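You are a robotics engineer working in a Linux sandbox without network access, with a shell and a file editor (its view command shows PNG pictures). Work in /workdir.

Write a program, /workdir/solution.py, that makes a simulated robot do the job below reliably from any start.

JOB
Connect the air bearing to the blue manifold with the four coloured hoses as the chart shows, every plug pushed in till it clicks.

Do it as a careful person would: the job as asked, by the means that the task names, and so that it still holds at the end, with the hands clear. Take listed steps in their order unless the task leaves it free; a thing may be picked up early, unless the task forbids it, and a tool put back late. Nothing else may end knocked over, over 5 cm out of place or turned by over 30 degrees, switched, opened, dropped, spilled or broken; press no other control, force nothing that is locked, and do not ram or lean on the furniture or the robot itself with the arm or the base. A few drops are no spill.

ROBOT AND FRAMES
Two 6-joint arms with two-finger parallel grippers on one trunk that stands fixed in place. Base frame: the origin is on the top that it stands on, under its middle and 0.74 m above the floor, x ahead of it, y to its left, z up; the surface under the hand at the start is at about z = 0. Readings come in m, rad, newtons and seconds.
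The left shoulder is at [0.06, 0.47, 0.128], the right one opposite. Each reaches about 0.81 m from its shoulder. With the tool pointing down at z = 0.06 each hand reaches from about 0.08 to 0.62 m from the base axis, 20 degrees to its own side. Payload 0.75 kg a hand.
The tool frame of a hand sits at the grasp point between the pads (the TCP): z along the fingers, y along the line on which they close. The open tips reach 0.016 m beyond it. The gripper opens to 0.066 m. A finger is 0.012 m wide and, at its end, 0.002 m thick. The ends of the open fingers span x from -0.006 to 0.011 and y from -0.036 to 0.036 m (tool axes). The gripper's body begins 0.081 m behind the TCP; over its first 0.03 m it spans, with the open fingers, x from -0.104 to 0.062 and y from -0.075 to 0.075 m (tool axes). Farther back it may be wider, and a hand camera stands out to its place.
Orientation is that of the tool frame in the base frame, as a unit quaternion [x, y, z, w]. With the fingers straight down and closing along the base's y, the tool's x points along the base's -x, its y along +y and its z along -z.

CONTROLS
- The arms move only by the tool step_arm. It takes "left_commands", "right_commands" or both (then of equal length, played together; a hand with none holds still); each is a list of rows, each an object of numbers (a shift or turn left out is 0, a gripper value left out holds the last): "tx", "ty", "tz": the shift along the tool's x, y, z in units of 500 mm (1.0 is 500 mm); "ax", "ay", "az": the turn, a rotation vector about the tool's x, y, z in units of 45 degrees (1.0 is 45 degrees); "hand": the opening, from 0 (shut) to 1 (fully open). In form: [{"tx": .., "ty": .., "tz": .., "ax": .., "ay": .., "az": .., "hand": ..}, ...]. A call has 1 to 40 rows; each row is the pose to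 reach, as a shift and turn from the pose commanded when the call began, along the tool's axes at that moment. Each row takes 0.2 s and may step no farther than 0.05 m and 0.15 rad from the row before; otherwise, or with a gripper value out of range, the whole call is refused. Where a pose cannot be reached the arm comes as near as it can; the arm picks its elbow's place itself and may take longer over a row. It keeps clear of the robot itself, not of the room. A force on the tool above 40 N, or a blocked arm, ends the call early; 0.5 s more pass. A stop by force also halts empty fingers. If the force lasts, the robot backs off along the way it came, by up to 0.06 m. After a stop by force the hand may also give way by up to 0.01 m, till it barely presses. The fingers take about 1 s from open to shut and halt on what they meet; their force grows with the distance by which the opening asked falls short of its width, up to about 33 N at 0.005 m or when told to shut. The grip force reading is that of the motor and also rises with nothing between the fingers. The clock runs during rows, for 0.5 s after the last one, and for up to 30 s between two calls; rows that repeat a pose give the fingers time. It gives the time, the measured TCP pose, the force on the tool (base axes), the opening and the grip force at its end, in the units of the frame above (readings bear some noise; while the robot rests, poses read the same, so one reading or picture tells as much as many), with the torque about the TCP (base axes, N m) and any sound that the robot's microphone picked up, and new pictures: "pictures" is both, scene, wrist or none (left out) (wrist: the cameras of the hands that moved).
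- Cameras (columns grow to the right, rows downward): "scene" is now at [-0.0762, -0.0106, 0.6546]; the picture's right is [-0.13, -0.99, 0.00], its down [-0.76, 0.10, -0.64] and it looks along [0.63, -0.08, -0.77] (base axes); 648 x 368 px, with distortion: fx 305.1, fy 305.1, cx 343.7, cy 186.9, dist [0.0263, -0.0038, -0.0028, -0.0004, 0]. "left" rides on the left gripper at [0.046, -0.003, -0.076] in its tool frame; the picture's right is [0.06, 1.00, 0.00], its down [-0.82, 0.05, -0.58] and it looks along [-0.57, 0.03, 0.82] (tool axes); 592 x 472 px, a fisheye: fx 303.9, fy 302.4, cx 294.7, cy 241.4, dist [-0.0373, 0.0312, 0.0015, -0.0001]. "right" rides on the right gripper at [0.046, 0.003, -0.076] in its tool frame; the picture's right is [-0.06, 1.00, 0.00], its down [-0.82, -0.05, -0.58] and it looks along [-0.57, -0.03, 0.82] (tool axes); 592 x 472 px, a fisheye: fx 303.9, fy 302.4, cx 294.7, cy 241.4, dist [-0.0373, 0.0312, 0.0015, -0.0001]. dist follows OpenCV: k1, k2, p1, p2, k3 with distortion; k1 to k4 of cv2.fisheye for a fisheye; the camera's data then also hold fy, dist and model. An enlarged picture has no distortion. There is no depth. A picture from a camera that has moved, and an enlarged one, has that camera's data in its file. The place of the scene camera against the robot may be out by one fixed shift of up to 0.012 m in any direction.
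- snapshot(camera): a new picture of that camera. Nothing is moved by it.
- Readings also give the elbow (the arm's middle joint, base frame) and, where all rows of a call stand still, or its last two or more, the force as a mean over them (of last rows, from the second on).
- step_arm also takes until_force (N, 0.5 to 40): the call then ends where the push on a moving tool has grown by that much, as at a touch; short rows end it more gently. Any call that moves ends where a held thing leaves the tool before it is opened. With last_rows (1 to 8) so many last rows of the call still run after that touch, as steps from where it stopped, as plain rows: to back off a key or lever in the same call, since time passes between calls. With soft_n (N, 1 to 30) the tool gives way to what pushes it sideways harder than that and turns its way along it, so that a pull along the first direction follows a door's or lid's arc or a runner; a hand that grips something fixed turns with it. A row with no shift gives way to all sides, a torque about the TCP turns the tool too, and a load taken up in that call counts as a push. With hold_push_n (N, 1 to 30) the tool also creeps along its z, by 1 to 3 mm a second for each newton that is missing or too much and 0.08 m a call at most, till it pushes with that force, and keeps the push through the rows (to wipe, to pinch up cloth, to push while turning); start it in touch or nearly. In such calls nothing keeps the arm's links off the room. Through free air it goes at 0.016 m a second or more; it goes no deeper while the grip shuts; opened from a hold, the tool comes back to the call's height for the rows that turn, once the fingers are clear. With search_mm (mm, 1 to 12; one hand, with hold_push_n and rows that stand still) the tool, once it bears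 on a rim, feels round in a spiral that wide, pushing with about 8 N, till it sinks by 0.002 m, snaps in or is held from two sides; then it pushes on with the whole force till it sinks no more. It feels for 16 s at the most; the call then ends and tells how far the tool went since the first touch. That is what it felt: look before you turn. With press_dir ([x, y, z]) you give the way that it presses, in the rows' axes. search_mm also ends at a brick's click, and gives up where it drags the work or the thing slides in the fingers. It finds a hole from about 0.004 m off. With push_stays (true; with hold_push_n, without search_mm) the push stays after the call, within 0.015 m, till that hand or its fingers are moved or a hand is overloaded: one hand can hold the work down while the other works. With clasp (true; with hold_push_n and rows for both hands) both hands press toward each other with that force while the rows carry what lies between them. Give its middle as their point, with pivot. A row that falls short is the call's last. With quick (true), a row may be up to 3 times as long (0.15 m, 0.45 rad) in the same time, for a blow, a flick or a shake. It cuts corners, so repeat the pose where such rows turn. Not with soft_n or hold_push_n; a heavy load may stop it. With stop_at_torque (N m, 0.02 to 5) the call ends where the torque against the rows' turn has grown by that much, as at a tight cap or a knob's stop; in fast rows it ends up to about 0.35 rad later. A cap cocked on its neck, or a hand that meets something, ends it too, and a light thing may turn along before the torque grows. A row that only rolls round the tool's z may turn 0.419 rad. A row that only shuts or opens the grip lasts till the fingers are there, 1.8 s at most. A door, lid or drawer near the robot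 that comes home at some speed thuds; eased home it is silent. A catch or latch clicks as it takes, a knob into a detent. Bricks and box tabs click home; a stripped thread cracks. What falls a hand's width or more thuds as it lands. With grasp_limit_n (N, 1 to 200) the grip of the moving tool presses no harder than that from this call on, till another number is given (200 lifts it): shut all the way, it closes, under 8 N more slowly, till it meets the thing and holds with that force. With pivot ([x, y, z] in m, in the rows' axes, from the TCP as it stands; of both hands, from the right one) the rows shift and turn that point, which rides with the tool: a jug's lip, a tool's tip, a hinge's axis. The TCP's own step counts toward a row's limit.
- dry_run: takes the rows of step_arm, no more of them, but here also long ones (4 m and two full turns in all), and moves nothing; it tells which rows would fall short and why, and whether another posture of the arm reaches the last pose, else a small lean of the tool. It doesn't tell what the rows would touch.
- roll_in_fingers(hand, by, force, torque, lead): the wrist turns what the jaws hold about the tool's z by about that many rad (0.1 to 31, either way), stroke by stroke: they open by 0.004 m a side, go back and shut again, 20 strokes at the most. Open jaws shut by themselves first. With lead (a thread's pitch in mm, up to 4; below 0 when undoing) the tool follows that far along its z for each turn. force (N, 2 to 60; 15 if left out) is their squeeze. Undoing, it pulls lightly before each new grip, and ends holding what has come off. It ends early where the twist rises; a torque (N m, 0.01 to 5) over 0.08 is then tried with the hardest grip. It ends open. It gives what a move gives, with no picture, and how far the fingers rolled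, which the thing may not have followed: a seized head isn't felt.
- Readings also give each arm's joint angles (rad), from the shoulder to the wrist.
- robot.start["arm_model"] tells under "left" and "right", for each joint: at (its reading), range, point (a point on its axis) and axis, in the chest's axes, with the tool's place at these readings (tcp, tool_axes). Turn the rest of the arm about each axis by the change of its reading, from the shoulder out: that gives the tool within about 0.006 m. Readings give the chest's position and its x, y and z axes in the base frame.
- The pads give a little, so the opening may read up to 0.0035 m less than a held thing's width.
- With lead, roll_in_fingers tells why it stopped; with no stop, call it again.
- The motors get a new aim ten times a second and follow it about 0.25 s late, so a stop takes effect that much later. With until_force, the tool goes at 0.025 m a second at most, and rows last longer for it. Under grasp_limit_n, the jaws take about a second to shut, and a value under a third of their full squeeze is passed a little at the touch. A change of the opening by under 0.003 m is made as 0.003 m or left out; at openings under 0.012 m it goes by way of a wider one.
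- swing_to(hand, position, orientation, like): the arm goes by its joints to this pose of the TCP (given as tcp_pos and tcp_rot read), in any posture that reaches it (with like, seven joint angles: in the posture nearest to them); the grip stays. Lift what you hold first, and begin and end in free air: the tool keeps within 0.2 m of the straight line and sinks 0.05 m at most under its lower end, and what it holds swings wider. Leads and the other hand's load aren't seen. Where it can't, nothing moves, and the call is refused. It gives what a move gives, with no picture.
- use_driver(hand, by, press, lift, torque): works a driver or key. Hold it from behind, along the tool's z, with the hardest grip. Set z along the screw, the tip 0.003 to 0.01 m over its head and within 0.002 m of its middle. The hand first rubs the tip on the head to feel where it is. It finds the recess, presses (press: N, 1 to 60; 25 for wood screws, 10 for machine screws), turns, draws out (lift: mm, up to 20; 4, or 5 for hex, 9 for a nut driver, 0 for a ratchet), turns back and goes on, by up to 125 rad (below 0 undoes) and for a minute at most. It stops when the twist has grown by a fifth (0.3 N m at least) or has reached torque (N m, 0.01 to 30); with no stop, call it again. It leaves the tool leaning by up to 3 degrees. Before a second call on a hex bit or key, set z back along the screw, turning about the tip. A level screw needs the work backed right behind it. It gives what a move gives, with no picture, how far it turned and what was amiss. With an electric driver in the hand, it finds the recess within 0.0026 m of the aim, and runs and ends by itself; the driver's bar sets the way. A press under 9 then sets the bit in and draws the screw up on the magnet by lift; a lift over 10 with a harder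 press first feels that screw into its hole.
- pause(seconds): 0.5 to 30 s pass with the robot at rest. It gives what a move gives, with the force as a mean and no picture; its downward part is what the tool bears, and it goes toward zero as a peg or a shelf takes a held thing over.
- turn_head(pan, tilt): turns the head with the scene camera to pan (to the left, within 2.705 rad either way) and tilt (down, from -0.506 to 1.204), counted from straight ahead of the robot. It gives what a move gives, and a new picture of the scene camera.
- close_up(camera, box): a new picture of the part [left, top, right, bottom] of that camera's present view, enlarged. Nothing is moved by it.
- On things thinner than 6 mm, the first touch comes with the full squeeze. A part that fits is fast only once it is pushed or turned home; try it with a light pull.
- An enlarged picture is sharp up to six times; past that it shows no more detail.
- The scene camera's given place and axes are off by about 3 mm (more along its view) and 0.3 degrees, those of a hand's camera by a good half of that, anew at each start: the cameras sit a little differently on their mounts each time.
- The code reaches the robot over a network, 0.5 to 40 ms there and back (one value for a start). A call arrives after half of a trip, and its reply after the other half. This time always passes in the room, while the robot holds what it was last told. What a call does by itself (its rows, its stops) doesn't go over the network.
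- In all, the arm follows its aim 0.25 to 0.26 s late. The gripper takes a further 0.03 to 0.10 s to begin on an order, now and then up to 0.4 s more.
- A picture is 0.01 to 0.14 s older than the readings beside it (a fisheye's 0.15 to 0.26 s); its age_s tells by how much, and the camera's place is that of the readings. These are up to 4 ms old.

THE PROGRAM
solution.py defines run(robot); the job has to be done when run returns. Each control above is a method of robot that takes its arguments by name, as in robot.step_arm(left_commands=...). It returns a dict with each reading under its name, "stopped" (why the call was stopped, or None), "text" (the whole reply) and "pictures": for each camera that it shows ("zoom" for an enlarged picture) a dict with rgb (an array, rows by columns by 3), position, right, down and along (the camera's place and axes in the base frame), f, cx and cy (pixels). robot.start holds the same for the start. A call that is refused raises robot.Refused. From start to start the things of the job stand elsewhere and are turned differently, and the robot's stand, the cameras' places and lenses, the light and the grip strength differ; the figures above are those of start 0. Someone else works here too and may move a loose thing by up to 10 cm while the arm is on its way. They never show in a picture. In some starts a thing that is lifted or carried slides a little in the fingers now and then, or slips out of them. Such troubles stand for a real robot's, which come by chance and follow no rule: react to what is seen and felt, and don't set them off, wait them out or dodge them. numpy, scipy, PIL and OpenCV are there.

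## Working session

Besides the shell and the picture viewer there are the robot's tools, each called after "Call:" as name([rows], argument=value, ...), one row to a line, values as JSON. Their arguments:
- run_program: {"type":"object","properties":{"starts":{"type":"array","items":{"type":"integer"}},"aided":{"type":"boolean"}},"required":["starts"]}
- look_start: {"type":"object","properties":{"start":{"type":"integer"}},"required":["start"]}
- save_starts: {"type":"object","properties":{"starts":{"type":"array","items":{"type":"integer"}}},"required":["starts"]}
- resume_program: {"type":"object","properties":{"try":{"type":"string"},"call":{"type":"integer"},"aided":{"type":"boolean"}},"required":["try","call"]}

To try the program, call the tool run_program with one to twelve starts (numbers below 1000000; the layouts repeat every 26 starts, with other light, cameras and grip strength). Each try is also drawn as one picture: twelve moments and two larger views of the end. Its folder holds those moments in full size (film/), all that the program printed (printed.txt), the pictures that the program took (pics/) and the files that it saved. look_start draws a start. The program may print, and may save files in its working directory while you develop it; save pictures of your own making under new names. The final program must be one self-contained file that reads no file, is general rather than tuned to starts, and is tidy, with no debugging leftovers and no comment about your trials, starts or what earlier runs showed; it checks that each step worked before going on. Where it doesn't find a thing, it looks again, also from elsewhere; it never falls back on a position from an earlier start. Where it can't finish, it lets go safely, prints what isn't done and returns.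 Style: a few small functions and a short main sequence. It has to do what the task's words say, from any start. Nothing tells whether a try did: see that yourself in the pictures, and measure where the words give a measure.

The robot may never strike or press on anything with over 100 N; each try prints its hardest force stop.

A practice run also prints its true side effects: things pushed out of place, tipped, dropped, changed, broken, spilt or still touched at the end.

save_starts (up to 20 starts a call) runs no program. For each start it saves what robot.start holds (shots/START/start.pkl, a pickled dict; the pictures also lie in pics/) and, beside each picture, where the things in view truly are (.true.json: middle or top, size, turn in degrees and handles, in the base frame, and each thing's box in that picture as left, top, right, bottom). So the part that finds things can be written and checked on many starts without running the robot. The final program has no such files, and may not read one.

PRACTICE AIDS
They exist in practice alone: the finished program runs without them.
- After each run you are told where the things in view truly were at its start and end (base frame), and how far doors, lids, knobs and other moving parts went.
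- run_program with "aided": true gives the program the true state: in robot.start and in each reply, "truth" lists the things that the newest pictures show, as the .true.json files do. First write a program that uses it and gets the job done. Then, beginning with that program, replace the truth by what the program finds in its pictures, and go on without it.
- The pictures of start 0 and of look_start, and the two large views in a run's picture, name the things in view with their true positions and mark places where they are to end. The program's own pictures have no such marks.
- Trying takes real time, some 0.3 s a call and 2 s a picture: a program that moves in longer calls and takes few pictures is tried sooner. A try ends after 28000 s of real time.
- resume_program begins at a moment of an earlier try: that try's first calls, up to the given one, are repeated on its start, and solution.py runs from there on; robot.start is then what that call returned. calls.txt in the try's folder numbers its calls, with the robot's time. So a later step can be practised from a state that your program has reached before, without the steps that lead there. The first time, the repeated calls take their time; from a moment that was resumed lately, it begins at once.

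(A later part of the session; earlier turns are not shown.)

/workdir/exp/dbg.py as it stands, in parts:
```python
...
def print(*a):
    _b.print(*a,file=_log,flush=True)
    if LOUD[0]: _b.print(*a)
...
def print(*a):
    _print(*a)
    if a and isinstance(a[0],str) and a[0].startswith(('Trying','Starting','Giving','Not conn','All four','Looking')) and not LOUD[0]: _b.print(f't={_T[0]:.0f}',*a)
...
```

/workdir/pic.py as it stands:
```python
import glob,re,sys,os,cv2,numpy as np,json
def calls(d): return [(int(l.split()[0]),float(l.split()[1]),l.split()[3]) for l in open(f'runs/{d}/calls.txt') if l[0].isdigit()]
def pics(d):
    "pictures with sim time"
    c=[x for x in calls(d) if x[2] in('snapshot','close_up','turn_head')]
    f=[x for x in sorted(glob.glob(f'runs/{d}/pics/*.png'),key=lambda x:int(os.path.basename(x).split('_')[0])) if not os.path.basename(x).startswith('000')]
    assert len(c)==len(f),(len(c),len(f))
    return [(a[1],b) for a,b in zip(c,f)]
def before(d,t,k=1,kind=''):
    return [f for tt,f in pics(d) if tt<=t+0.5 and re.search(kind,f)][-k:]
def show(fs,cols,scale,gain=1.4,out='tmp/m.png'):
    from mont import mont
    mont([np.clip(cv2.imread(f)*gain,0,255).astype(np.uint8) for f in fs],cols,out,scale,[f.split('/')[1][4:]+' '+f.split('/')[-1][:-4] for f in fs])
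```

Call:
run_program(starts=[3000,3001,3002,3003,3004,3005,3006,3007,3008,3009,3010,3011])

```text
start 3000: the program ran to its end; ended at 570 s after 548 calls; force stops 0; side effects: none; picture: runs/056_start3000/film.png
truly, at the start (base frame, m): blue test hose middle [0.3, 0.301, 0.004]; blue hose plug middle [0.23, 0.233, 0.008], turned 141.0 degrees; blue hose plug middle [0.287, 0.205, 0.008], turned 152.0 degrees; yellow test hose middle [0.221, -0.337, 0.004]; yellow hose plug middle [0.158, -0.263, 0.008], turned -162.0 degrees; yellow hose plug middle [0.217, -0.24, 0.008], turned 26.0 degrees; red test hose middle [0.114, 0.277, 0.004]; red hose plug middle [0.044, 0.21, 0.008], turned -26.0 degrees; red hose plug middle [0.101, 0.181, 0.008], turned 152.0 degrees; green test hose middle [0.347, -0.285, 0.004]; green hose plug middle [0.292, -0.205, 0.008], turned -169.0 degrees; green hose plug middle [0.354, -0.188, 0.008], turned -172.0 degrees; hose chart middle [0.506, 0.005, 0.133], turned -86.0 degrees
truly, at the end (base frame, m): blue test hose middle [0.269, 0.074, 0.134]; blue hose plug middle [0.283, 0.135, 0.046], turned 170.0 degrees; blue hose plug middle [0.241, 0.015, 0.046], turned 170.0 degrees; yellow test hose middle [0.207, 0.077, 0.13]; yellow hose plug middle [0.157, 0.015, 0.046], turned 20.0 degrees; yellow hose plug middle [0.241, 0.135, 0.046], turned 17.0 degrees; red test hose middle [0.249, 0.076, 0.131]; red hose plug middle [0.199, 0.135, 0.046], turned 171.0 degrees; red hose plug middle [0.283, 0.015, 0.046], turned 169.0 degrees; green test hose middle [0.184, 0.076, 0.134]; green hose plug middle [0.199, 0.015, 0.046], turned 19.0 degrees; green hose plug middle [0.157, 0.135, 0.046],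 turned 18.0 degrees
All four hoses are connected.

start 3001: the program ran to its end; ended at 629 s after 617 calls; force stops 0; side effects: none; picture: runs/056_start3001/film.png
truly, at the start (base frame, m): blue test hose middle [0.44, 0.139, 0.004]; blue hose plug middle [0.394, 0.054, 0.008], turned 158.0 degrees; blue hose plug middle [0.457, 0.044, 0.008], turned 169.0 degrees; yellow test hose middle [0.242, -0.508, 0.004]; yellow hose plug middle [0.257, -0.413, 0.008], turned 149.0 degrees; yellow hose plug middle [0.313, -0.443, 0.008], turned -24.0 degrees; red test hose middle [0.256, 0.121, 0.004]; red hose plug middle [0.254, 0.024, 0.008], turned 19.0 degrees; red hose plug middle [0.315, 0.044, 0.008], turned -163.0 degrees; green test hose middle [0.437, -0.512, 0.004]; green hose plug middle [0.425, -0.416, 0.008], turned 164.0 degrees; green hose plug middle [0.487, -0.429, 0.008], turned 161.0 degrees
truly, at the end (base frame, m): blue test hose middle [0.418, -0.128, 0.134]; blue hose plug middle [0.433, -0.065, 0.046], turned 172.0 degrees; blue hose plug middle [0.391, -0.185, 0.046], turned 162.0 degrees; yellow test hose middle [0.342, -0.12, 0.131]; yellow hose plug middle [0.391, -0.065, 0.046], turned 158.0 degrees; yellow hose plug middle [0.307, -0.185, 0.046], turned 164.0 degrees; red test hose middle [0.398, -0.124, 0.131]; red hose plug middle [0.349, -0.065, 0.046], turned 171.0 degrees; red hose plug middle [0.433, -0.185, 0.046], turned 161.0 degrees; green test hose middle [0.334, -0.124, 0.134]; green hose plug middle [0.349, -0.185, 0.046], turned 17.0 degrees; green hose plug middle [0.307, -0.065, 0.046], turned 25.0 degrees
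All four hoses are connected.

start 3002: the program ran to its end; ended at 591 s after 596 calls; force stops 0; side effects: none; picture: runs/056_start3002/film.png
truly, at the start (base frame, m): blue test hose middle [0.331, 0.223, 0.004]; blue hose plug middle [0.323, 0.127, 0.008], turned -178.0 degrees; blue hose plug middle [0.385, 0.143, 0.008], turned -166.0 degrees; yellow test hose middle [0.15, -0.289, 0.004]; yellow hose plug middle [0.075, -0.228, 0.008], turned -152.0 degrees; yellow hose plug middle [0.129, -0.194, 0.008], turned 36.0 degrees; red test hose middle [0.234, 0.224, 0.004]; red hose plug middle [0.16, 0.163, 0.008], turned -31.0 degrees; red hose plug middle [0.214, 0.13, 0.008], turned 147.0 degrees; green test hose middle [0.302, -0.401, 0.004]; green hose plug middle [0.315, -0.305, 0.008], turned 149.0 degrees; green hose plug middle [0.372, -0.334, 0.008], turned 146.0 degrees; hose chart middle [0.544, -0.062, 0.133], turned -95.0 degrees
truly, at the end (base frame, m): blue test hose middle [0.319, -0.027, 0.133]; blue hose plug middle [0.333, 0.035, 0.046], turned 171.0 degrees; blue hose plug middle [0.291, -0.085, 0.046], turned 157.0 degrees; yellow test hose middle [0.244, -0.021, 0.131]; yellow hose plug middle [0.291, 0.035, 0.046], turned 140.0 degrees; yellow hose plug middle [0.207, -0.085, 0.046], turned 170.0 degrees; red test hose middle [0.301, -0.023, 0.13]; red hose plug middle [0.249, 0.035, 0.046], turned 169.0 degrees; red hose plug middle [0.333, -0.085, 0.046], turned 158.0 degrees; green test hose middle [0.237, -0.023, 0.133]; green hose plug middle [0.249, -0.085, 0.046], turned 31.0 degrees; green hose plug middle [0.207, 0.035, 0.046], turned 21.0 degrees
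All four hoses are connected.

start 3003: the program ran to its end; ended at 569 s after 543 calls; force stops 0; side effects: none; picture: runs/056_start3003/film.png
truly, at the start (base frame, m): blue test hose middle [0.334, 0.282, 0.004]; blue hose plug middle [0.303, 0.19, 0.008], turned 168.0 degrees; blue hose plug middle [0.367, 0.191, 0.008], turned 180.0 degrees; yellow test hose middle [0.088, -0.276, 0.004]; yellow hose plug middle [0.087, -0.179, 0.008], turned 159.0 degrees; yellow hose plug middle [0.148, -0.199, 0.008], turned -14.0 degrees; red test hose middle [0.149, 0.193, 0.004]; red hose plug middle [0.08, 0.126, 0.008], turned -26.0 degrees; red hose plug middle [0.137, 0.097, 0.008], turned 152.0 degrees; green test hose middle [0.376, -0.404, 0.004]; green hose plug middle [0.348, -0.311, 0.008], turned 174.0 degrees; green hose plug middle [0.412, -0.314, 0.008], turned 170.0 degrees; hose chart middle [0.504, 0.002, 0.133], turned -92.0 degrees
truly, at the end (base frame, m): blue test hose middle [0.319, -0.029, 0.133]; blue hose plug middle [0.333, 0.035, 0.046], turned 170.0 degrees; blue hose plug middle [0.291, -0.085, 0.046], turned -178.0 degrees; yellow test hose middle [0.257, -0.024, 0.131]; yellow hose plug middle [0.207, -0.085, 0.046], turned 15.0 degrees; yellow hose plug middle [0.291, 0.035, 0.046], turned 28.0 degrees; red test hose middle [0.296, -0.026, 0.131]; red hose plug middle [0.249, 0.035, 0.046], turned 170.0 degrees; red hose plug middle [0.333, -0.085, 0.046], turned 162.0 degrees; green test hose middle [0.234, -0.026, 0.133]; green hose plug middle [0.249, -0.085, 0.046], turned 12.0 degrees; green hose plug middle [0.207, 0.035, 0.046], turned 20.0 degrees
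All four hoses are connected.

start 3004: the program ran to its end; ended at 580 s after 572 calls; force stops 0; side effects: none; picture: runs/056_start3004/film.png
truly, at the start (base frame, m): blue test hose middle [0.4, 0.342, 0.004]; blue hose plug middle [0.358, 0.254, 0.008], turned 161.0 degrees; blue hose plug middle [0.422, 0.247, 0.008], turned 173.0 degrees; yellow test hose middle [0.093, -0.308, 0.004]; yellow hose plug middle [0.122, -0.216, 0.008], turned 140.0 degrees; yellow hose plug middle [0.174, -0.254, 0.008], turned -33.0 degrees; red test hose middle [0.214, 0.302, 0.004]; red hose plug middle [0.231, 0.207, 0.008], turned 30.0 degrees; red hose plug middle [0.287, 0.239, 0.008], turned -152.0 degrees; green test hose middle [0.26, -0.276, 0.004]; green hose plug middle [0.245, -0.18, 0.008], turned 166.0 degrees; green hose plug middle [0.308, -0.192, 0.008], turned 163.0 degrees; hose chart middle [0.479, -0.041, 0.133], turned -85.0 degrees
truly, at the end (base frame, m): blue test hose middle [0.27, 0.072, 0.133]; blue hose plug middle [0.283, 0.135, 0.046], turned 170.0 degrees; blue hose plug middle [0.241, 0.015, 0.046], turned 157.0 degrees; yellow test hose middle [0.193, 0.077, 0.131]; yellow hose plug middle [0.241, 0.135, 0.046], turned 146.0 degrees; yellow hose plug middle [0.157, 0.015, 0.046], turned 167.0 degrees; red test hose middle [0.237, 0.073, 0.131]; red hose plug middle [0.283, 0.015, 0.046], turned 36.0 degrees; red hose plug middle [0.199, 0.135, 0.046], turned 13.0 degrees; green test hose middle [0.168, 0.074, 0.133]; green hose plug middle [0.157, 0.135, 0.046], turned 152.0 degrees; green hose plug middle [0.199, 0.015, 0.046], turned 167.0 degrees
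All four hoses are connected.

start 3005: the program ran to its end; ended at 562 s after 551 calls; force stops 0; side effects: none; picture: runs/056_start3005/film.png
truly, at the start (base frame, m): blue test hose middle [0.401, 0.314, 0.004]; blue hose plug middle [0.344, 0.236, 0.008], turned 150.0 degrees; blue hose plug middle [0.405, 0.217, 0.008], turned 161.0 degrees; yellow test hose middle [0.153, -0.267, 0.004]; yellow hose plug middle [0.084, -0.199, 0.008], turned -156.0 degrees; yellow hose plug middle [0.141, -0.171, 0.008], turned 31.0 degrees; red test hose middle [0.122, 0.299, 0.004]; red hose plug middle [0.072, 0.216, 0.008], turned -11.0 degrees; red hose plug middle [0.135, 0.203, 0.008], turned 167.0 degrees; green test hose middle [0.273, -0.309, 0.004]; green hose plug middle [0.234, -0.221, 0.008], turned -179.0 degrees; green hose plug middle [0.298, -0.216, 0.008], turned 137.0 degrees; hose chart middle [0.505, -0.106, 0.133], turned -89.0 degrees
truly, at the end (base frame, m): blue test hose middle [0.303, 0.024, 0.133]; blue hose plug middle [0.291, -0.035, 0.046], turned 23.0 degrees; blue hose plug middle [0.333, 0.085, 0.046], turned 28.0 degrees; yellow test hose middle [0.256, 0.026, 0.131]; yellow hose plug middle [0.207, -0.035, 0.046], turned 15.0 degrees; yellow hose plug middle [0.291, 0.085, 0.046], turned 19.0 degrees; red test hose middle [0.283, 0.022, 0.131]; red hose plug middle [0.333, -0.035, 0.046], turned 24.0 degrees; red hose plug middle [0.249, 0.085, 0.046], turned 29.0 degrees; green test hose middle [0.234, 0.024, 0.134]; green hose plug middle [0.249, -0.035, 0.046], turned 13.0 degrees; green hose plug middle [0.207, 0.085, 0.046], turned 24.0 degrees
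All four hoses are connected.

start 3006: the program ran to its end; ended at 567 s after 554 calls; force stops 0; side effects: none; picture: runs/056_start3006/film.png
truly, at the start (base frame, m): blue test hose middle [0.427, 0.278, 0.004]; blue hose plug middle [0.354, 0.215, 0.008], turned 137.0 degrees; blue hose plug middle [0.409, 0.183, 0.008], turned 149.0 degrees; yellow test hose middle [0.099, -0.272, 0.004]; yellow hose plug middle [0.132, -0.181, 0.008], turned 138.0 degrees; yellow hose plug middle [0.182, -0.221, 0.008], turned -35.0 degrees; red test hose middle [0.107, 0.261, 0.004]; red hose plug middle [0.1, 0.164, 0.008], turned 16.0 degrees; red hose plug middle [0.162, 0.181, 0.008], turned -167.0 degrees; green test hose middle [0.415, -0.398, 0.004]; green hose plug middle [0.343, -0.333, 0.008], turned -155.0 degrees; green hose plug middle [0.399, -0.303, 0.008], turned -158.0 degrees; hose chart middle [0.588, -0.058, 0.133], turned -91.0 degrees
truly, at the end (base frame, m): blue test hose middle [0.354, 0.026, 0.133]; blue hose plug middle [0.341, -0.035, 0.046], turned 12.0 degrees; blue hose plug middle [0.383, 0.085, 0.046], turned 14.0 degrees; yellow test hose middle [0.293, 0.029, 0.131]; yellow hose plug middle [0.341, 0.085, 0.046], turned 162.0 degrees; yellow hose plug middle [0.257, -0.035, 0.046], turned 167.0 degrees; red test hose middle [0.345, 0.024, 0.131]; red hose plug middle [0.299, 0.085, 0.046], turned 172.0 degrees; red hose plug middle [0.383, -0.035, 0.046], turned 146.0 degrees; green test hose middle [0.27, 0.024, 0.133]; green hose plug middle [0.257, 0.085, 0.046], turned 159.0 degrees; green hose plug middle [0.299, -0.035, 0.046], turned 165.0 degrees
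All four hoses are connected.

start 3007: the program ran to its end; ended at 596 s after 587 calls; force stops 0; side effects: none; picture: runs/056_start3007/film.png
truly, at the start (base frame, m): blue test hose middle [0.387, 0.194, 0.004]; blue hose plug middle [0.319, 0.124, 0.008], turned 143.0 degrees; blue hose plug middle [0.377, 0.097, 0.008], turned 154.0 degrees; yellow test hose middle [0.051, -0.265, 0.004]; yellow hose plug middle [0.081, -0.174, 0.008], turned 139.0 degrees; yellow hose plug middle [0.132, -0.213, 0.008], turned -33.0 degrees; red test hose middle [0.103, 0.164, 0.004]; red hose plug middle [0.135, 0.073, 0.008], turned 39.0 degrees; red hose plug middle [0.185, 0.113, 0.008], turned -143.0 degrees; green test hose middle [0.31, -0.426, 0.004]; green hose plug middle [0.321, -0.329, 0.008], turned 151.0 degrees; green hose plug middle [0.378, -0.357, 0.008], turned 147.0 degrees; hose chart middle [0.562, -0.024, 0.133], turned -92.0 degrees
truly, at the end (base frame, m): blue test hose middle [0.316, -0.026, 0.133]; blue hose plug middle [0.333, 0.035, 0.046], turned -139.0 degrees; blue hose plug middle [0.291, -0.085, 0.046], turned 169.0 degrees; yellow test hose middle [0.257, -0.024, 0.13]; yellow hose plug middle [0.207, -0.085, 0.046], turned 13.0 degrees; yellow hose plug middle [0.291, 0.035, 0.046], turned 18.0 degrees; red test hose middle [0.296, -0.025, 0.131]; red hose plug middle [0.249, 0.035, 0.046], turned 165.0 degrees; red hose plug middle [0.333, -0.085, 0.046], turned 158.0 degrees; green test hose middle [0.236, -0.025, 0.133]; green hose plug middle [0.249, -0.085, 0.046], turned 13.0 degrees; green hose plug middle [0.207, 0.035, 0.046], turned 14.0 degrees
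All four hoses are connected.

start 3008: the program ran to its end; ended at 657 s after 628 calls; force stops 0; side effects: none; picture: runs/056_start3008/film.png
truly, at the start (base frame, m): blue test hose middle [0.298, 0.245, 0.004]; blue hose plug middle [0.329, 0.15, 0.008], turned -145.0 degrees; blue hose plug middle [0.388, 0.203, 0.008], turned -136.0 degrees; yellow test hose middle [0.232, -0.392, 0.004]; yellow hose plug middle [0.187, -0.306, 0.008], turned -175.0 degrees; yellow hose plug middle [0.251, -0.297, 0.008], turned 12.0 degrees; red test hose middle [0.216, 0.306, 0.009]; red hose plug middle [0.193, 0.226, 0.01], turned -169.0 degrees; red hose plug middle [0.219, 0.217, 0.008], turned 177.0 degrees; green test hose middle [0.474, -0.33, 0.004]; green hose plug middle [0.437, -0.24, 0.008], turned 180.0 degrees; green hose plug middle [0.501, -0.237, 0.008], turned 176.0 degrees; hose chart middle [0.586, 0.092, 0.133], turned -98.0 degrees
truly, at the end (base frame, m): blue test hose middle [0.357, 0.025, 0.133]; blue hose plug middle [0.341, -0.035, 0.046], turned 2.0 degrees; blue hose plug middle [0.383, 0.085, 0.046], turned 6.0 degrees; yellow test hose middle [0.31, 0.023, 0.13]; yellow hose plug middle [0.257, -0.035, 0.046], turned 14.0 degrees; yellow hose plug middle [0.341, 0.085, 0.046], turned 18.0 degrees; red test hose middle [0.331, 0.023, 0.129]; red hose plug middle [0.299, 0.085, 0.046], turned 175.0 degrees; red hose plug middle [0.383, -0.035, 0.046], turned 100.0 degrees; green test hose middle [0.285, 0.023, 0.133]; green hose plug middle [0.299, -0.035, 0.046], turned 15.0 degrees; green hose plug middle [0.257, 0.085, 0.046], turned 18.0 degrees
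Trying again: the red plug is not where it was expected.
All four hoses are connected.

start 3009: the program ran to its end; ended at 617 s after 631 calls; force stops 0; side effects: none; picture: runs/056_start3009/film.png
truly, at the start (base frame, m): blue test hose middle [0.372, 0.153, 0.004]; blue hose plug middle [0.364, 0.056, 0.008], turned -178.0 degrees; blue hose plug middle [0.426, 0.072, 0.008], turned -167.0 degrees; yellow test hose middle [0.293, -0.486, 0.004]; yellow hose plug middle [0.222, -0.421, 0.008], turned -155.0 degrees; yellow hose plug middle [0.278, -0.391, 0.008], turned 33.0 degrees; red test hose middle [0.2, 0.092, 0.004]; red hose plug middle [0.124, 0.032, 0.008], turned -32.0 degrees; red hose plug middle [0.178, -0.003, 0.008], turned 146.0 degrees; green test hose middle [0.382, -0.492, 0.004]; green hose plug middle [0.337, -0.406, 0.008], turned -176.0 degrees; green hose plug middle [0.401, -0.397, 0.008], turned -179.0 degrees; hose chart middle [0.582, -0.124, 0.133], turned -91.0 degrees
truly, at the end (base frame, m): blue test hose middle [0.355, -0.071, 0.133]; blue hose plug middle [0.341, -0.135, 0.046], turned -2.0 degrees; blue hose plug middle [0.383, -0.015, 0.046], turned 11.0 degrees; yellow test hose middle [0.306, -0.073, 0.131]; yellow hose plug middle [0.257, -0.135, 0.046], turned 12.0 degrees; yellow hose plug middle [0.341, -0.015, 0.046], turned 17.0 degrees; red test hose middle [0.348, -0.075, 0.131]; red hose plug middle [0.299, -0.015, 0.046], turned 167.0 degrees; red hose plug middle [0.383, -0.135, 0.046], turned 153.0 degrees; green test hose middle [0.285, -0.075, 0.133]; green hose plug middle [0.299, -0.135, 0.046], turned 14.0 degrees; green hose plug middle [0.257, -0.015, 0.046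], turned 20.0 degrees
All four hoses are connected.

start 3010: the program ran to its end; ended at 579 s after 571 calls; force stops 0; side effects: none; picture: runs/056_start3010/film.png
truly, at the start (base frame, m): blue test hose middle [0.327, 0.172, 0.004]; blue hose plug middle [0.334, 0.076, 0.008], turned -169.0 degrees; blue hose plug middle [0.393, 0.101, 0.008], turned -158.0 degrees; yellow test hose middle [0.238, -0.466, 0.004]; yellow hose plug middle [0.22, -0.371, 0.008], turned 168.0 degrees; yellow hose plug middle [0.284, -0.38, 0.008], turned -5.0 degrees; red test hose middle [0.131, 0.075, 0.004]; red hose plug middle [0.15, -0.019, 0.008], turned 31.0 degrees; red hose plug middle [0.206, 0.013, 0.008], turned -151.0 degrees; green test hose middle [0.37, -0.521, 0.004]; green hose plug middle [0.341, -0.429, 0.008], turned 174.0 degrees; green hose plug middle [0.405, -0.431, 0.008], turned 171.0 degrees; hose chart middle [0.56, -0.155, 0.133], turned -85.0 degrees
truly, at the end (base frame, m): blue test hose middle [0.37, -0.129, 0.133]; blue hose plug middle [0.383, -0.065, 0.046], turned 166.0 degrees; blue hose plug middle [0.341, -0.185, 0.046], turned 158.0 degrees; yellow test hose middle [0.306, -0.125, 0.131]; yellow hose plug middle [0.257, -0.185, 0.046], turned 14.0 degrees; yellow hose plug middle [0.341, -0.065, 0.046], turned 18.0 degrees; red test hose middle [0.33, -0.128, 0.13]; red hose plug middle [0.383, -0.185, 0.046], turned -21.0 degrees; red hose plug middle [0.299, -0.065, 0.046], turned -15.0 degrees; green test hose middle [0.27, -0.126, 0.133]; green hose plug middle [0.257, -0.065, 0.046], turned 161.0 degrees; green hose plug middle [0.299, -0.185, 0.046], turned 158.0 degrees
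All four hoses are connected.

start 3011: the program ran to its end; ended at 582 s after 571 calls; force stops 0; side effects: none; picture: runs/056_start3011/film.png
truly, at the start (base frame, m): blue test hose middle [0.371, 0.194, 0.004]; blue hose plug middle [0.343, 0.101, 0.008], turned 170.0 degrees; blue hose plug middle [0.407, 0.103, 0.008], turned -179.0 degrees; yellow test hose middle [0.231, -0.418, 0.004]; yellow hose plug middle [0.199, -0.327, 0.008], turned 177.0 degrees; yellow hose plug middle [0.263, -0.327, 0.008], turned 4.0 degrees; red test hose middle [0.13, 0.232, 0.004]; red hose plug middle [0.094, 0.142, 0.008], turned -1.0 degrees; red hose plug middle [0.158, 0.139, 0.008], turned 176.0 degrees; green test hose middle [0.363, -0.412, 0.004]; green hose plug middle [0.337, -0.318, 0.008], turned 172.0 degrees; green hose plug middle [0.401, -0.323, 0.008], turned 169.0 degrees; hose chart middle [0.565, -0.13, 0.133], turned -93.0 degrees
truly, at the end (base frame, m): blue test hose middle [0.301, -0.024, 0.132]; blue hose plug middle [0.291, -0.085, 0.046], turned 15.0 degrees; blue hose plug middle [0.333, 0.035, 0.046], turned 16.0 degrees; yellow test hose middle [0.255, -0.024, 0.131]; yellow hose plug middle [0.207, -0.085, 0.046], turned 10.0 degrees; yellow hose plug middle [0.291, 0.035, 0.046], turned 23.0 degrees; red test hose middle [0.283, -0.028, 0.131]; red hose plug middle [0.333, -0.085, 0.046], turned 20.0 degrees; red hose plug middle [0.249, 0.035, 0.046], turned 18.0 degrees; green test hose middle [0.222, -0.024, 0.133]; green hose plug middle [0.207, 0.035, 0.046], turned 147.0 degrees; green hose plug middle [0.249, -0.085, 0.046], turned 173.0 degrees
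All four hoses are connected.
```

```bash
cd /workdir && python3 - <<'E'
from pic import *
fs=[pics(f'056_start{s}')[-1][1] for s in range(3000,3012)]
show(fs,4,0.5,1.3,'tmp/m.png')
P=[(t,f) for t,f in pics('056_start3008') if 20<t<60]; print(P)
show([f for t,f in P if 'zoom' not in f][:3]+[pics('056_start3008')[0][1]],2,0.8,1.3,'tmp/m2.png')
E
```

```text
[(28.9, 'runs/056_start3008/pics/028_zoom.png'), (36.0, 'runs/056_start3008/pics/032_right.png'), (58.2, 'runs/056_start3008/pics/043_zoom.png')]
```

View /workdir/tmp/m.png

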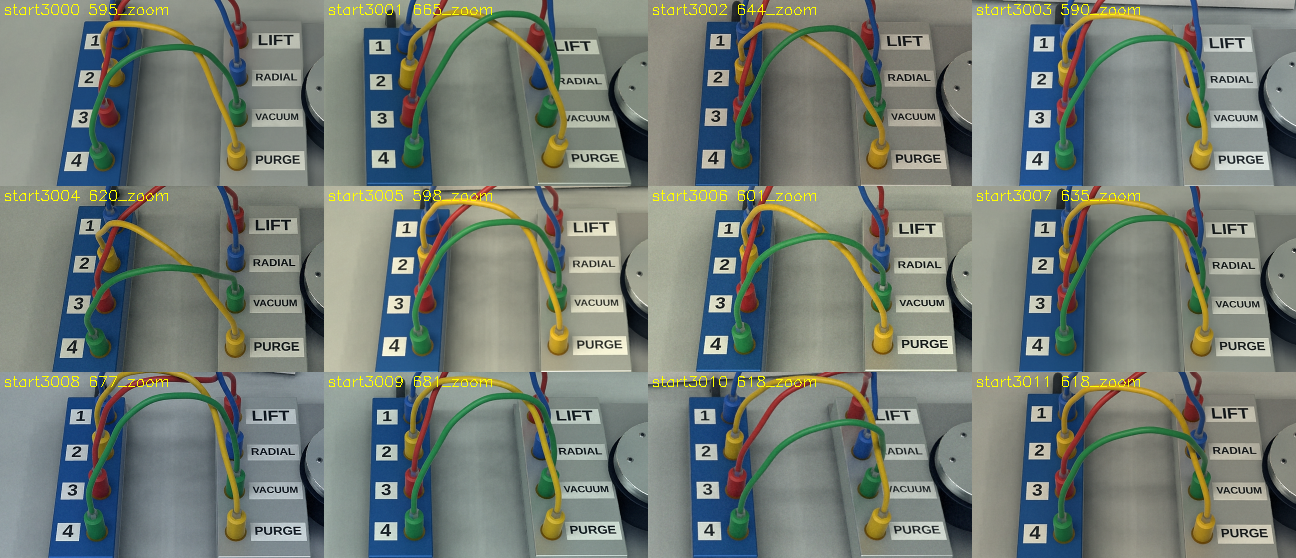

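View /workdir/tmp/m2.png

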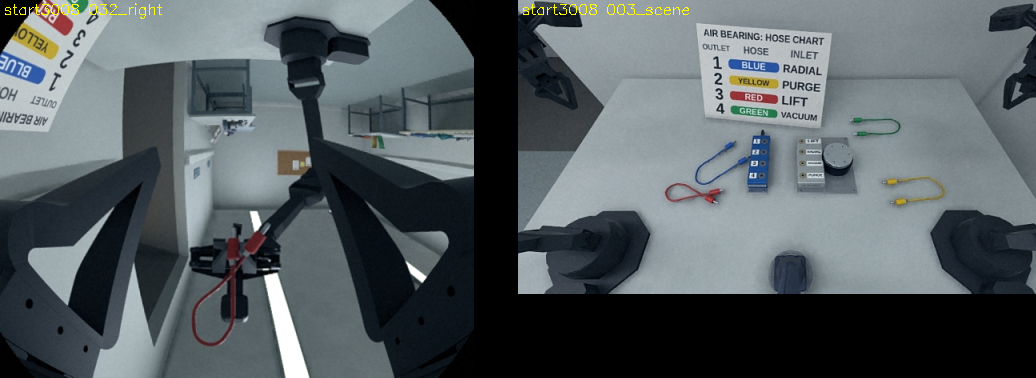

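Call:
run_program(starts=[3012,3013,3014,3015,3016,3017,3018,3019,3020,3021,3022,3024])

```text
start 3012: the program ran to its end; ended at 692 s after 678 calls; force stops 0; side effects: none; picture: runs/057_start3012/film.png
truly, at the start (base frame, m): blue test hose middle [0.336, 0.239, 0.004]; blue hose plug middle [0.354, 0.144, 0.008], turned -163.0 degrees; blue hose plug middle [0.409, 0.175, 0.008], turned -151.0 degrees; yellow test hose middle [0.064, -0.267, 0.004]; yellow hose plug middle [0.085, -0.173, 0.008], turned 145.0 degrees; yellow hose plug middle [0.14, -0.207, 0.008], turned -23.0 degrees; red test hose middle [0.181, 0.292, 0.004]; red hose plug middle [0.167, 0.196, 0.008], turned 11.0 degrees; red hose plug middle [0.23, 0.208, 0.008], turned -171.0 degrees; green test hose middle [0.269, -0.358, 0.004]; green hose plug middle [0.299, -0.266, 0.008], turned 139.0 degrees; green hose plug middle [0.35, -0.305, 0.008], turned 136.0 degrees; hose chart middle [0.516, -0.096, 0.133], turned -89.0 degrees
truly, at the end (base frame, m): blue test hose middle [0.25, 0.029, 0.132]; blue hose plug middle [0.241, -0.035, 0.046], turned 11.0 degrees; blue hose plug middle [0.283, 0.085, 0.046], turned 24.0 degrees; yellow test hose middle [0.206, 0.026, 0.131]; yellow hose plug middle [0.157, -0.035, 0.046], turned 24.0 degrees; yellow hose plug middle [0.241, 0.085, 0.046], turned 34.0 degrees; red test hose middle [0.249, 0.024, 0.131]; red hose plug middle [0.199, 0.085, 0.046], turned 165.0 degrees; red hose plug middle [0.283, -0.035, 0.046], turned 163.0 degrees; green test hose middle [0.169, 0.024, 0.133]; green hose plug middle [0.157, 0.085, 0.046], turned 153.0 degrees; green hose plug middle [0.199, -0.035, 0.046],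 turned 165.0 degrees
All four hoses are connected.

start 3013: the program ran to its end; ended at 587 s after 593 calls; force stops 0; side effects: none; picture: runs/057_start3013/film.png
truly, at the start (base frame, m): blue test hose middle [0.351, 0.272, 0.004]; blue hose plug middle [0.312, 0.184, 0.008], turned 163.0 degrees; blue hose plug middle [0.376, 0.178, 0.008], turned 174.0 degrees; yellow test hose middle [0.239, -0.364, 0.004]; yellow hose plug middle [0.16, -0.308, 0.008], turned -148.0 degrees; yellow hose plug middle [0.212, -0.27, 0.008], turned 40.0 degrees; red test hose middle [0.033, 0.217, 0.004]; red hose plug middle [0.062, 0.125, 0.008], turned 37.0 degrees; red hose plug middle [0.113, 0.163, 0.008], turned -145.0 degrees; green test hose middle [0.35, -0.41, 0.004]; green hose plug middle [0.298, -0.329, 0.008], turned -170.0 degrees; green hose plug middle [0.36, -0.314, 0.008], turned -174.0 degrees; hose chart middle [0.533, -0.049, 0.133], turned -93.0 degrees
truly, at the end (base frame, m): blue test hose middle [0.319, -0.027, 0.133]; blue hose plug middle [0.333, 0.035, 0.046], turned 161.0 degrees; blue hose plug middle [0.291, -0.085, 0.046], turned 169.0 degrees; yellow test hose middle [0.257, -0.023, 0.13]; yellow hose plug middle [0.207, -0.085, 0.046], turned 25.0 degrees; yellow hose plug middle [0.291, 0.035, 0.046], turned 17.0 degrees; red test hose middle [0.301, -0.024, 0.13]; red hose plug middle [0.249, 0.035, 0.046], turned 161.0 degrees; red hose plug middle [0.333, -0.085, 0.046], turned 163.0 degrees; green test hose middle [0.235, -0.025, 0.133]; green hose plug middle [0.249, -0.085, 0.046], turned 24.0 degrees; green hose plug middle [0.207, 0.035, 0.046], turned 19.0 degrees
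All four hoses are connected.

start 3014: the program ran to its end; ended at 566 s after 566 calls; force stops 0; side effects: none; picture: runs/057_start3014/film.png
truly, at the start (base frame, m): blue test hose middle [0.375, 0.138, 0.004]; blue hose plug middle [0.383, 0.042, 0.008], turned -169.0 degrees; blue hose plug middle [0.441, 0.067, 0.008], turned -158.0 degrees; yellow test hose middle [0.247, -0.472, 0.004]; yellow hose plug middle [0.196, -0.39, 0.008], turned -170.0 degrees; yellow hose plug middle [0.258, -0.376, 0.008], turned 17.0 degrees; red test hose middle [0.185, 0.134, 0.004]; red hose plug middle [0.18, 0.037, 0.008], turned 17.0 degrees; red hose plug middle [0.241, 0.055, 0.008], turned -165.0 degrees; green test hose middle [0.359, -0.457, 0.004]; green hose plug middle [0.345, -0.361, 0.008], turned 160.0 degrees; green hose plug middle [0.408, -0.374, 0.008], turned 162.0 degrees; hose chart middle [0.555, -0.203, 0.133], turned -87.0 degrees
truly, at the end (base frame, m): blue test hose middle [0.318, -0.126, 0.134]; blue hose plug middle [0.333, -0.065, 0.046], turned 171.0 degrees; blue hose plug middle [0.291, -0.185, 0.046], turned 159.0 degrees; yellow test hose middle [0.242, -0.12, 0.131]; yellow hose plug middle [0.291, -0.065, 0.046], turned 156.0 degrees; yellow hose plug middle [0.207, -0.185, 0.046], turned 167.0 degrees; red test hose middle [0.298, -0.124, 0.131]; red hose plug middle [0.249, -0.065, 0.046], turned 167.0 degrees; red hose plug middle [0.333, -0.185, 0.046], turned 153.0 degrees; green test hose middle [0.234, -0.124, 0.134]; green hose plug middle [0.249, -0.185, 0.046], turned 9.0 degrees; green hose plug middle [0.207, -0.065, 0.046], turned 12.0 degrees; hose chart middle [0.555, -0.203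, 0.133], turned -87.0 degrees
All four hoses are connected.

start 3015: the program ran to its end; ended at 592 s after 572 calls; force stops 0; side effects: none; picture: runs/057_start3015/film.png
truly, at the start (base frame, m): blue test hose middle [0.349, 0.212, 0.004]; blue hose plug middle [0.317, 0.121, 0.008], turned 167.0 degrees; blue hose plug middle [0.381, 0.12, 0.008], turned 179.0 degrees; yellow test hose middle [0.294, -0.394, 0.004]; yellow hose plug middle [0.253, -0.306, 0.008], turned -177.0 degrees; yellow hose plug middle [0.317, -0.299, 0.008], turned 10.0 degrees; red test hose middle [0.261, 0.206, 0.004]; red hose plug middle [0.189, 0.141, 0.008], turned -28.0 degrees; red hose plug middle [0.246, 0.111, 0.008], turned 150.0 degrees; green test hose middle [0.537, -0.37, 0.004]; green hose plug middle [0.458, -0.314, 0.008], turned -149.0 degrees; green hose plug middle [0.51, -0.277, 0.008], turned -152.0 degrees; hose chart middle [0.57, -0.007, 0.133], turned -98.0 degrees
truly, at the end (base frame, m): blue test hose middle [0.368, -0.028, 0.133]; blue hose plug middle [0.383, 0.035, 0.046], turned 171.0 degrees; blue hose plug middle [0.341, -0.085, 0.046], turned 161.0 degrees; yellow test hose middle [0.307, -0.024, 0.131]; yellow hose plug middle [0.257, -0.085, 0.046], turned 17.0 degrees; yellow hose plug middle [0.341, 0.035, 0.046], turned 18.0 degrees; red test hose middle [0.348, -0.025, 0.131]; red hose plug middle [0.299, 0.035, 0.046], turned 165.0 degrees; red hose plug middle [0.383, -0.085, 0.046], turned 160.0 degrees; green test hose middle [0.269, -0.026, 0.133]; green hose plug middle [0.257, 0.035, 0.046], turned 162.0 degrees; green hose plug middle [0.299, -0.085, 0.046], turned 160.0 degrees
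All four hoses are connected.

start 3016: the program ran to its end; ended at 626 s after 619 calls; force stops 0; side effects: none; picture: runs/057_start3016/film.png
truly, at the start (base frame, m): blue test hose middle [0.381, 0.255, 0.006]; blue hose plug middle [0.427, 0.173, 0.008], turned 36.0 degrees; blue hose plug middle [0.459, 0.204, 0.008], turned 37.0 degrees; yellow test hose middle [0.245, -0.347, 0.004]; yellow hose plug middle [0.189, -0.268, 0.008], turned -167.0 degrees; yellow hose plug middle [0.251, -0.25, 0.008], turned 20.0 degrees; red test hose middle [0.312, 0.272, 0.006]; red hose plug middle [0.251, 0.196, 0.008], turned 161.0 degrees; red hose plug middle [0.317, 0.174, 0.008], turned 164.0 degrees; green test hose middle [0.389, -0.305, 0.004]; green hose plug middle [0.372, -0.209, 0.008], turned 161.0 degrees; green hose plug middle [0.436, -0.22, 0.008], turned 163.0 degrees; hose chart middle [0.617, -0.01, 0.133], turned -88.0 degrees
truly, at the end (base frame, m): blue test hose middle [0.369, 0.024, 0.133]; blue hose plug middle [0.383, 0.085, 0.046], turned 168.0 degrees; blue hose plug middle [0.341, -0.035, 0.046], turned -179.0 degrees; yellow test hose middle [0.306, 0.027, 0.131]; yellow hose plug middle [0.257, -0.035, 0.046], turned 11.0 degrees; yellow hose plug middle [0.341, 0.085, 0.046], turned 18.0 degrees; red test hose middle [0.352, 0.026, 0.13]; red hose plug middle [0.299, 0.085, 0.046], turned 167.0 degrees; red hose plug middle [0.383, -0.035, 0.046], turned 169.0 degrees; green test hose middle [0.268, 0.024, 0.133]; green hose plug middle [0.257, 0.085, 0.046], turned 161.0 degrees; green hose plug middle [0.299, -0.035, 0.046], turned 164.0 degrees
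All four hoses are connected.

start 3017: the program ran to its end; ended at 612 s after 622 calls; force stops 0; side effects: none; picture: runs/057_start3017/film.png
truly, at the start (base frame, m): blue test hose middle [0.467, 0.248, 0.004]; blue hose plug middle [0.402, 0.181, 0.008], turned 146.0 degrees; blue hose plug middle [0.457, 0.15, 0.008], turned 150.0 degrees; yellow test hose middle [0.288, -0.359, 0.004]; yellow hose plug middle [0.292, -0.263, 0.008], turned 155.0 degrees; yellow hose plug middle [0.351, -0.286, 0.008], turned -17.0 degrees; red test hose middle [0.151, 0.172, 0.004]; red hose plug middle [0.15, 0.076, 0.008], turned 19.0 degrees; red hose plug middle [0.21, 0.096, 0.008], turned -163.0 degrees; green test hose middle [0.476, -0.361, 0.004]; green hose plug middle [0.45, -0.268, 0.008], turned 172.0 degrees; green hose plug middle [0.514, -0.273, 0.008], turned 169.0 degrees; hose chart middle [0.635, 0.073, 0.133], turned -80.0 degrees
truly, at the end (base frame, m): blue test hose middle [0.42, 0.025, 0.133]; blue hose plug middle [0.433, 0.085, 0.046], turned 167.0 degrees; blue hose plug middle [0.391, -0.035, 0.046], turned 160.0 degrees; yellow test hose middle [0.342, 0.027, 0.131]; yellow hose plug middle [0.391, 0.085, 0.046], turned 163.0 degrees; yellow hose plug middle [0.307, -0.035, 0.046], turned 167.0 degrees; red test hose middle [0.382, 0.024, 0.131]; red hose plug middle [0.433, -0.035, 0.046], turned 12.0 degrees; red hose plug middle [0.349, 0.085, 0.046], turned 32.0 degrees; green test hose middle [0.335, 0.028, 0.133]; green hose plug middle [0.349, -0.035, 0.046], turned 3.0 degrees; green hose plug middle [0.307, 0.085, 0.046], turned 8.0 degrees
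All four hoses are connected.

start 3018: the program ran to its end; ended at 684 s after 721 calls; force stops 0; side effects: none; picture: runs/057_start3018/film.png
truly, at the start (base frame, m): blue test hose middle [0.482, 0.216, 0.004]; blue hose plug middle [0.439, 0.129, 0.008], turned 160.0 degrees; blue hose plug middle [0.503, 0.121, 0.008], turned 172.0 degrees; yellow test hose middle [0.29, -0.441, 0.004]; yellow hose plug middle [0.221, -0.373, 0.008], turned -157.0 degrees; yellow hose plug middle [0.279, -0.345, 0.008], turned 31.0 degrees; red test hose middle [0.25, 0.221, 0.004]; red hose plug middle [0.234, 0.126, 0.008], turned 10.0 degrees; red hose plug middle [0.297, 0.136, 0.008], turned -172.0 degrees; green test hose middle [0.376, -0.436, 0.004]; green hose plug middle [0.352, -0.342, 0.008], turned 171.0 degrees; green hose plug middle [0.416, -0.347, 0.008], turned 168.0 degrees; hose chart middle [0.64, -0.221, 0.133], turned -89.0 degrees
truly, at the end (base frame, m): blue test hose middle [0.403, -0.071, 0.133]; blue hose plug middle [0.391, -0.135, 0.046], turned 14.0 degrees; blue hose plug middle [0.433, -0.015, 0.046], turned 26.0 degrees; yellow test hose middle [0.339, -0.07, 0.13]; yellow hose plug middle [0.391, -0.015, 0.046], turned 170.0 degrees; yellow hose plug middle [0.307, -0.135, 0.046], turned 161.0 degrees; red test hose middle [0.401, -0.073, 0.13]; red hose plug middle [0.349, -0.015, 0.046], turned 165.0 degrees; red hose plug middle [0.433, -0.135, 0.046], turned 173.0 degrees; green test hose middle [0.314, -0.077, 0.132]; green hose plug middle [0.307, -0.015, 0.046], turned 170.0 degrees; green hose plug middle [0.349, -0.135, 0.046], turned 162.0 degrees
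All four hoses are connected.

start 3019: the program ran to its end; ended at 567 s after 557 calls; force stops 0; side effects: none; picture: runs/057_start3019/film.png
truly, at the start (base frame, m): blue test hose middle [0.378, 0.299, 0.004]; blue hose plug middle [0.334, 0.213, 0.008], turned 160.0 degrees; blue hose plug middle [0.398, 0.204, 0.008], turned 171.0 degrees; yellow test hose middle [0.287, -0.353, 0.004]; yellow hose plug middle [0.256, -0.262, 0.008], turned 177.0 degrees; yellow hose plug middle [0.32, -0.262, 0.008], turned 4.0 degrees; red test hose middle [0.182, 0.305, 0.004]; red hose plug middle [0.203, 0.21, 0.008], turned 33.0 degrees; red hose plug middle [0.257, 0.244, 0.008], turned -150.0 degrees; green test hose middle [0.416, -0.349, 0.004]; green hose plug middle [0.367, -0.266, 0.008], turned -173.0 degrees; green hose plug middle [0.43, -0.254, 0.008], turned -176.0 degrees; hose chart middle [0.58, 0.006, 0.133], turned -85.0 degrees
truly, at the end (base frame, m): blue test hose middle [0.369, 0.022, 0.133]; blue hose plug middle [0.383, 0.085, 0.046], turned 164.0 degrees; blue hose plug middle [0.341, -0.035, 0.046], turned 162.0 degrees; yellow test hose middle [0.307, 0.025, 0.131]; yellow hose plug middle [0.257, -0.035, 0.046], turned 8.0 degrees; yellow hose plug middle [0.341, 0.085, 0.046], turned 20.0 degrees; red test hose middle [0.334, 0.022, 0.131]; red hose plug middle [0.383, -0.035, 0.046], turned 22.0 degrees; red hose plug middle [0.299, 0.085, 0.046], turned 14.0 degrees; green test hose middle [0.284, 0.024, 0.134]; green hose plug middle [0.299, -0.035, 0.046], turned 14.0 degrees; green hose plug middle [0.257, 0.085, 0.046], turned 21.0 degrees
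All four hoses are connected.

start 3020: the program ran to its end; ended at 639 s after 623 calls; force stops 0; side effects: none; picture: runs/057_start3020/film.png
truly, at the start (base frame, m): blue test hose middle [0.457, 0.324, 0.004]; blue hose plug middle [0.436, 0.23, 0.008], turned 174.0 degrees; blue hose plug middle [0.5, 0.237, 0.008], turned -175.0 degrees; yellow test hose middle [0.278, -0.213, 0.004]; yellow hose plug middle [0.199, -0.157, 0.008], turned -148.0 degrees; yellow hose plug middle [0.25, -0.12, 0.008], turned 8.0 degrees; red test hose middle [0.234, 0.327, 0.004]; red hose plug middle [0.161, 0.265, 0.008], turned -30.0 degrees; red hose plug middle [0.216, 0.232, 0.008], turned 148.0 degrees; green test hose middle [0.499, -0.292, 0.004]; green hose plug middle [0.424, -0.231, 0.008], turned -152.0 degrees; green hose plug middle [0.478, -0.198, 0.008], turned -155.0 degrees; hose chart middle [0.65, 0.021, 0.133], turned -86.0 degrees
truly, at the end (base frame, m): blue test hose middle [0.418, 0.072, 0.133]; blue hose plug middle [0.433, 0.135, 0.046], turned 162.0 degrees; blue hose plug middle [0.391, 0.015, 0.046], turned 151.0 degrees; yellow test hose middle [0.36, 0.072, 0.13]; yellow hose plug middle [0.307, 0.015, 0.046], turned 12.0 degrees; yellow hose plug middle [0.391, 0.135, 0.046], turned 19.0 degrees; red test hose middle [0.376, 0.073, 0.128]; red hose plug middle [0.433, 0.015, 0.046], turned -80.0 degrees; red hose plug middle [0.349, 0.135, 0.046], turned -4.0 degrees; green test hose middle [0.317, 0.072, 0.132]; green hose plug middle [0.307, 0.135, 0.046], turned 162.0 degrees; green hose plug middle [0.349, 0.015, 0.046], turned 153.0 degrees
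Trying again: the hand pushes the red hose away.
All four hoses are connected.

start 3021: the program ran to its end; ended at 563 s after 555 calls; force stops 0; side effects: none; picture: runs/057_start3021/film.png
truly, at the start (base frame, m): blue test hose middle [0.416, 0.281, 0.004]; blue hose plug middle [0.361, 0.2, 0.008], turned 153.0 degrees; blue hose plug middle [0.423, 0.184, 0.008], turned 164.0 degrees; yellow test hose middle [0.21, -0.396, 0.004]; yellow hose plug middle [0.162, -0.312, 0.008], turned -172.0 degrees; yellow hose plug middle [0.224, -0.3, 0.008], turned 11.0 degrees; red test hose middle [0.145, 0.292, 0.004]; red hose plug middle [0.09, 0.213, 0.008], turned -15.0 degrees; red hose plug middle [0.152, 0.196, 0.008], turned 163.0 degrees; green test hose middle [0.272, -0.318, 0.004]; green hose plug middle [0.287, -0.22, 0.008], turned 144.0 degrees; green hose plug middle [0.34, -0.255, 0.008], turned 140.0 degrees; hose chart middle [0.522, -0.088, 0.133], turned -93.0 degrees
truly, at the end (base frame, m): blue test hose middle [0.32, 0.021, 0.133]; blue hose plug middle [0.333, 0.085, 0.046], turned 165.0 degrees; blue hose plug middle [0.291, -0.035, 0.046], turned 161.0 degrees; yellow test hose middle [0.257, 0.025, 0.13]; yellow hose plug middle [0.207, -0.035, 0.046], turned 10.0 degrees; yellow hose plug middle [0.291, 0.085, 0.046], turned 22.0 degrees; red test hose middle [0.297, 0.024, 0.131]; red hose plug middle [0.249, 0.085, 0.046], turned 169.0 degrees; red hose plug middle [0.333, -0.035, 0.046], turned 161.0 degrees; green test hose middle [0.217, 0.018, 0.132]; green hose plug middle [0.207, 0.085, 0.046], turned 155.0 degrees; green hose plug middle [0.249, -0.035, 0.046], turned 156.0 degrees
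All four hoses are connected.

start 3022: the program ran to its end; ended at 556 s after 531 calls; force stops 0; side effects: none; picture: runs/057_start3022/film.png
truly, at the start (base frame, m): blue test hose middle [0.323, 0.336, 0.004]; blue hose plug middle [0.33, 0.239, 0.008], turned -170.0 degrees; blue hose plug middle [0.389, 0.264, 0.008], turned -158.0 degrees; yellow test hose middle [0.123, -0.248, 0.004]; yellow hose plug middle [0.129, -0.152, 0.008], turned 154.0 degrees; yellow hose plug middle [0.189, -0.176, 0.008], turned -18.0 degrees; red test hose middle [0.133, 0.291, 0.004]; red hose plug middle [0.137, 0.194, 0.008], turned 22.0 degrees; red hose plug middle [0.196, 0.218, 0.008], turned -160.0 degrees; green test hose middle [0.435, -0.363, 0.004]; green hose plug middle [0.422, -0.267, 0.008], turned 165.0 degrees; green hose plug middle [0.485, -0.279, 0.008], turned 162.0 degrees; hose chart middle [0.568, 0.005, 0.133], turned -83.0 degrees
truly, at the end (base frame, m): blue test hose middle [0.369, 0.022, 0.133]; blue hose plug middle [0.383, 0.085, 0.046], turned 163.0 degrees; blue hose plug middle [0.341, -0.035, 0.046], turned 160.0 degrees; yellow test hose middle [0.291, 0.029, 0.131]; yellow hose plug middle [0.341, 0.085, 0.046], turned 156.0 degrees; yellow hose plug middle [0.257, -0.035, 0.046], turned 162.0 degrees; red test hose middle [0.348, 0.025, 0.13]; red hose plug middle [0.299, 0.085, 0.046], turned 160.0 degrees; red hose plug middle [0.383, -0.035, 0.046], turned 146.0 degrees; green test hose middle [0.287, 0.027, 0.133]; green hose plug middle [0.299, -0.035, 0.046], turned 12.0 degrees; green hose plug middle [0.257, 0.085, 0.046], turned 21.0 degrees
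All four hoses are connected.

start 3024: the program ran to its end; ended at 572 s after 584 calls; force stops 0; side effects: none; picture: runs/057_start3024/film.png
truly, at the start (base frame, m): blue test hose middle [0.369, 0.256, 0.004]; blue hose plug middle [0.3, 0.188, 0.008], turned 142.0 degrees; blue hose plug middle [0.358, 0.16, 0.008], turned 153.0 degrees; yellow test hose middle [0.115, -0.3, 0.004]; yellow hose plug middle [0.081, -0.21, 0.008], turned 178.0 degrees; yellow hose plug middle [0.145, -0.208, 0.008], turned 6.0 degrees; red test hose middle [0.22, 0.053, 0.027]; red hose plug middle [0.128, 0.029, 0.008], turned -37.0 degrees; red hose plug middle [0.18, -0.013, 0.008], turned -28.0 degrees; green test hose middle [0.349, -0.36, 0.004]; green hose plug middle [0.32, -0.268, 0.008], turned 174.0 degrees; green hose plug middle [0.384, -0.27, 0.008], turned 171.0 degrees
truly, at the end (base frame, m): blue test hose middle [0.321, -0.028, 0.133]; blue hose plug middle [0.333, 0.035, 0.046], turned 166.0 degrees; blue hose plug middle [0.291, -0.085, 0.046], turned 158.0 degrees; yellow test hose middle [0.257, -0.026, 0.13]; yellow hose plug middle [0.207, -0.085, 0.046], turned 21.0 degrees; yellow hose plug middle [0.291, 0.035, 0.046], turned 18.0 degrees; red test hose middle [0.261, -0.047, 0.074]; red hose plug middle [0.249, 0.035, 0.046], turned -165.0 degrees; red hose plug middle [0.333, -0.085, 0.046], turned 139.0 degrees; green test hose middle [0.22, -0.027, 0.133]; green hose plug middle [0.207, 0.035, 0.046], turned 149.0 degrees; green hose plug middle [0.249, -0.085, 0.046], turned 161.0 degrees
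All four hoses are connected.
```

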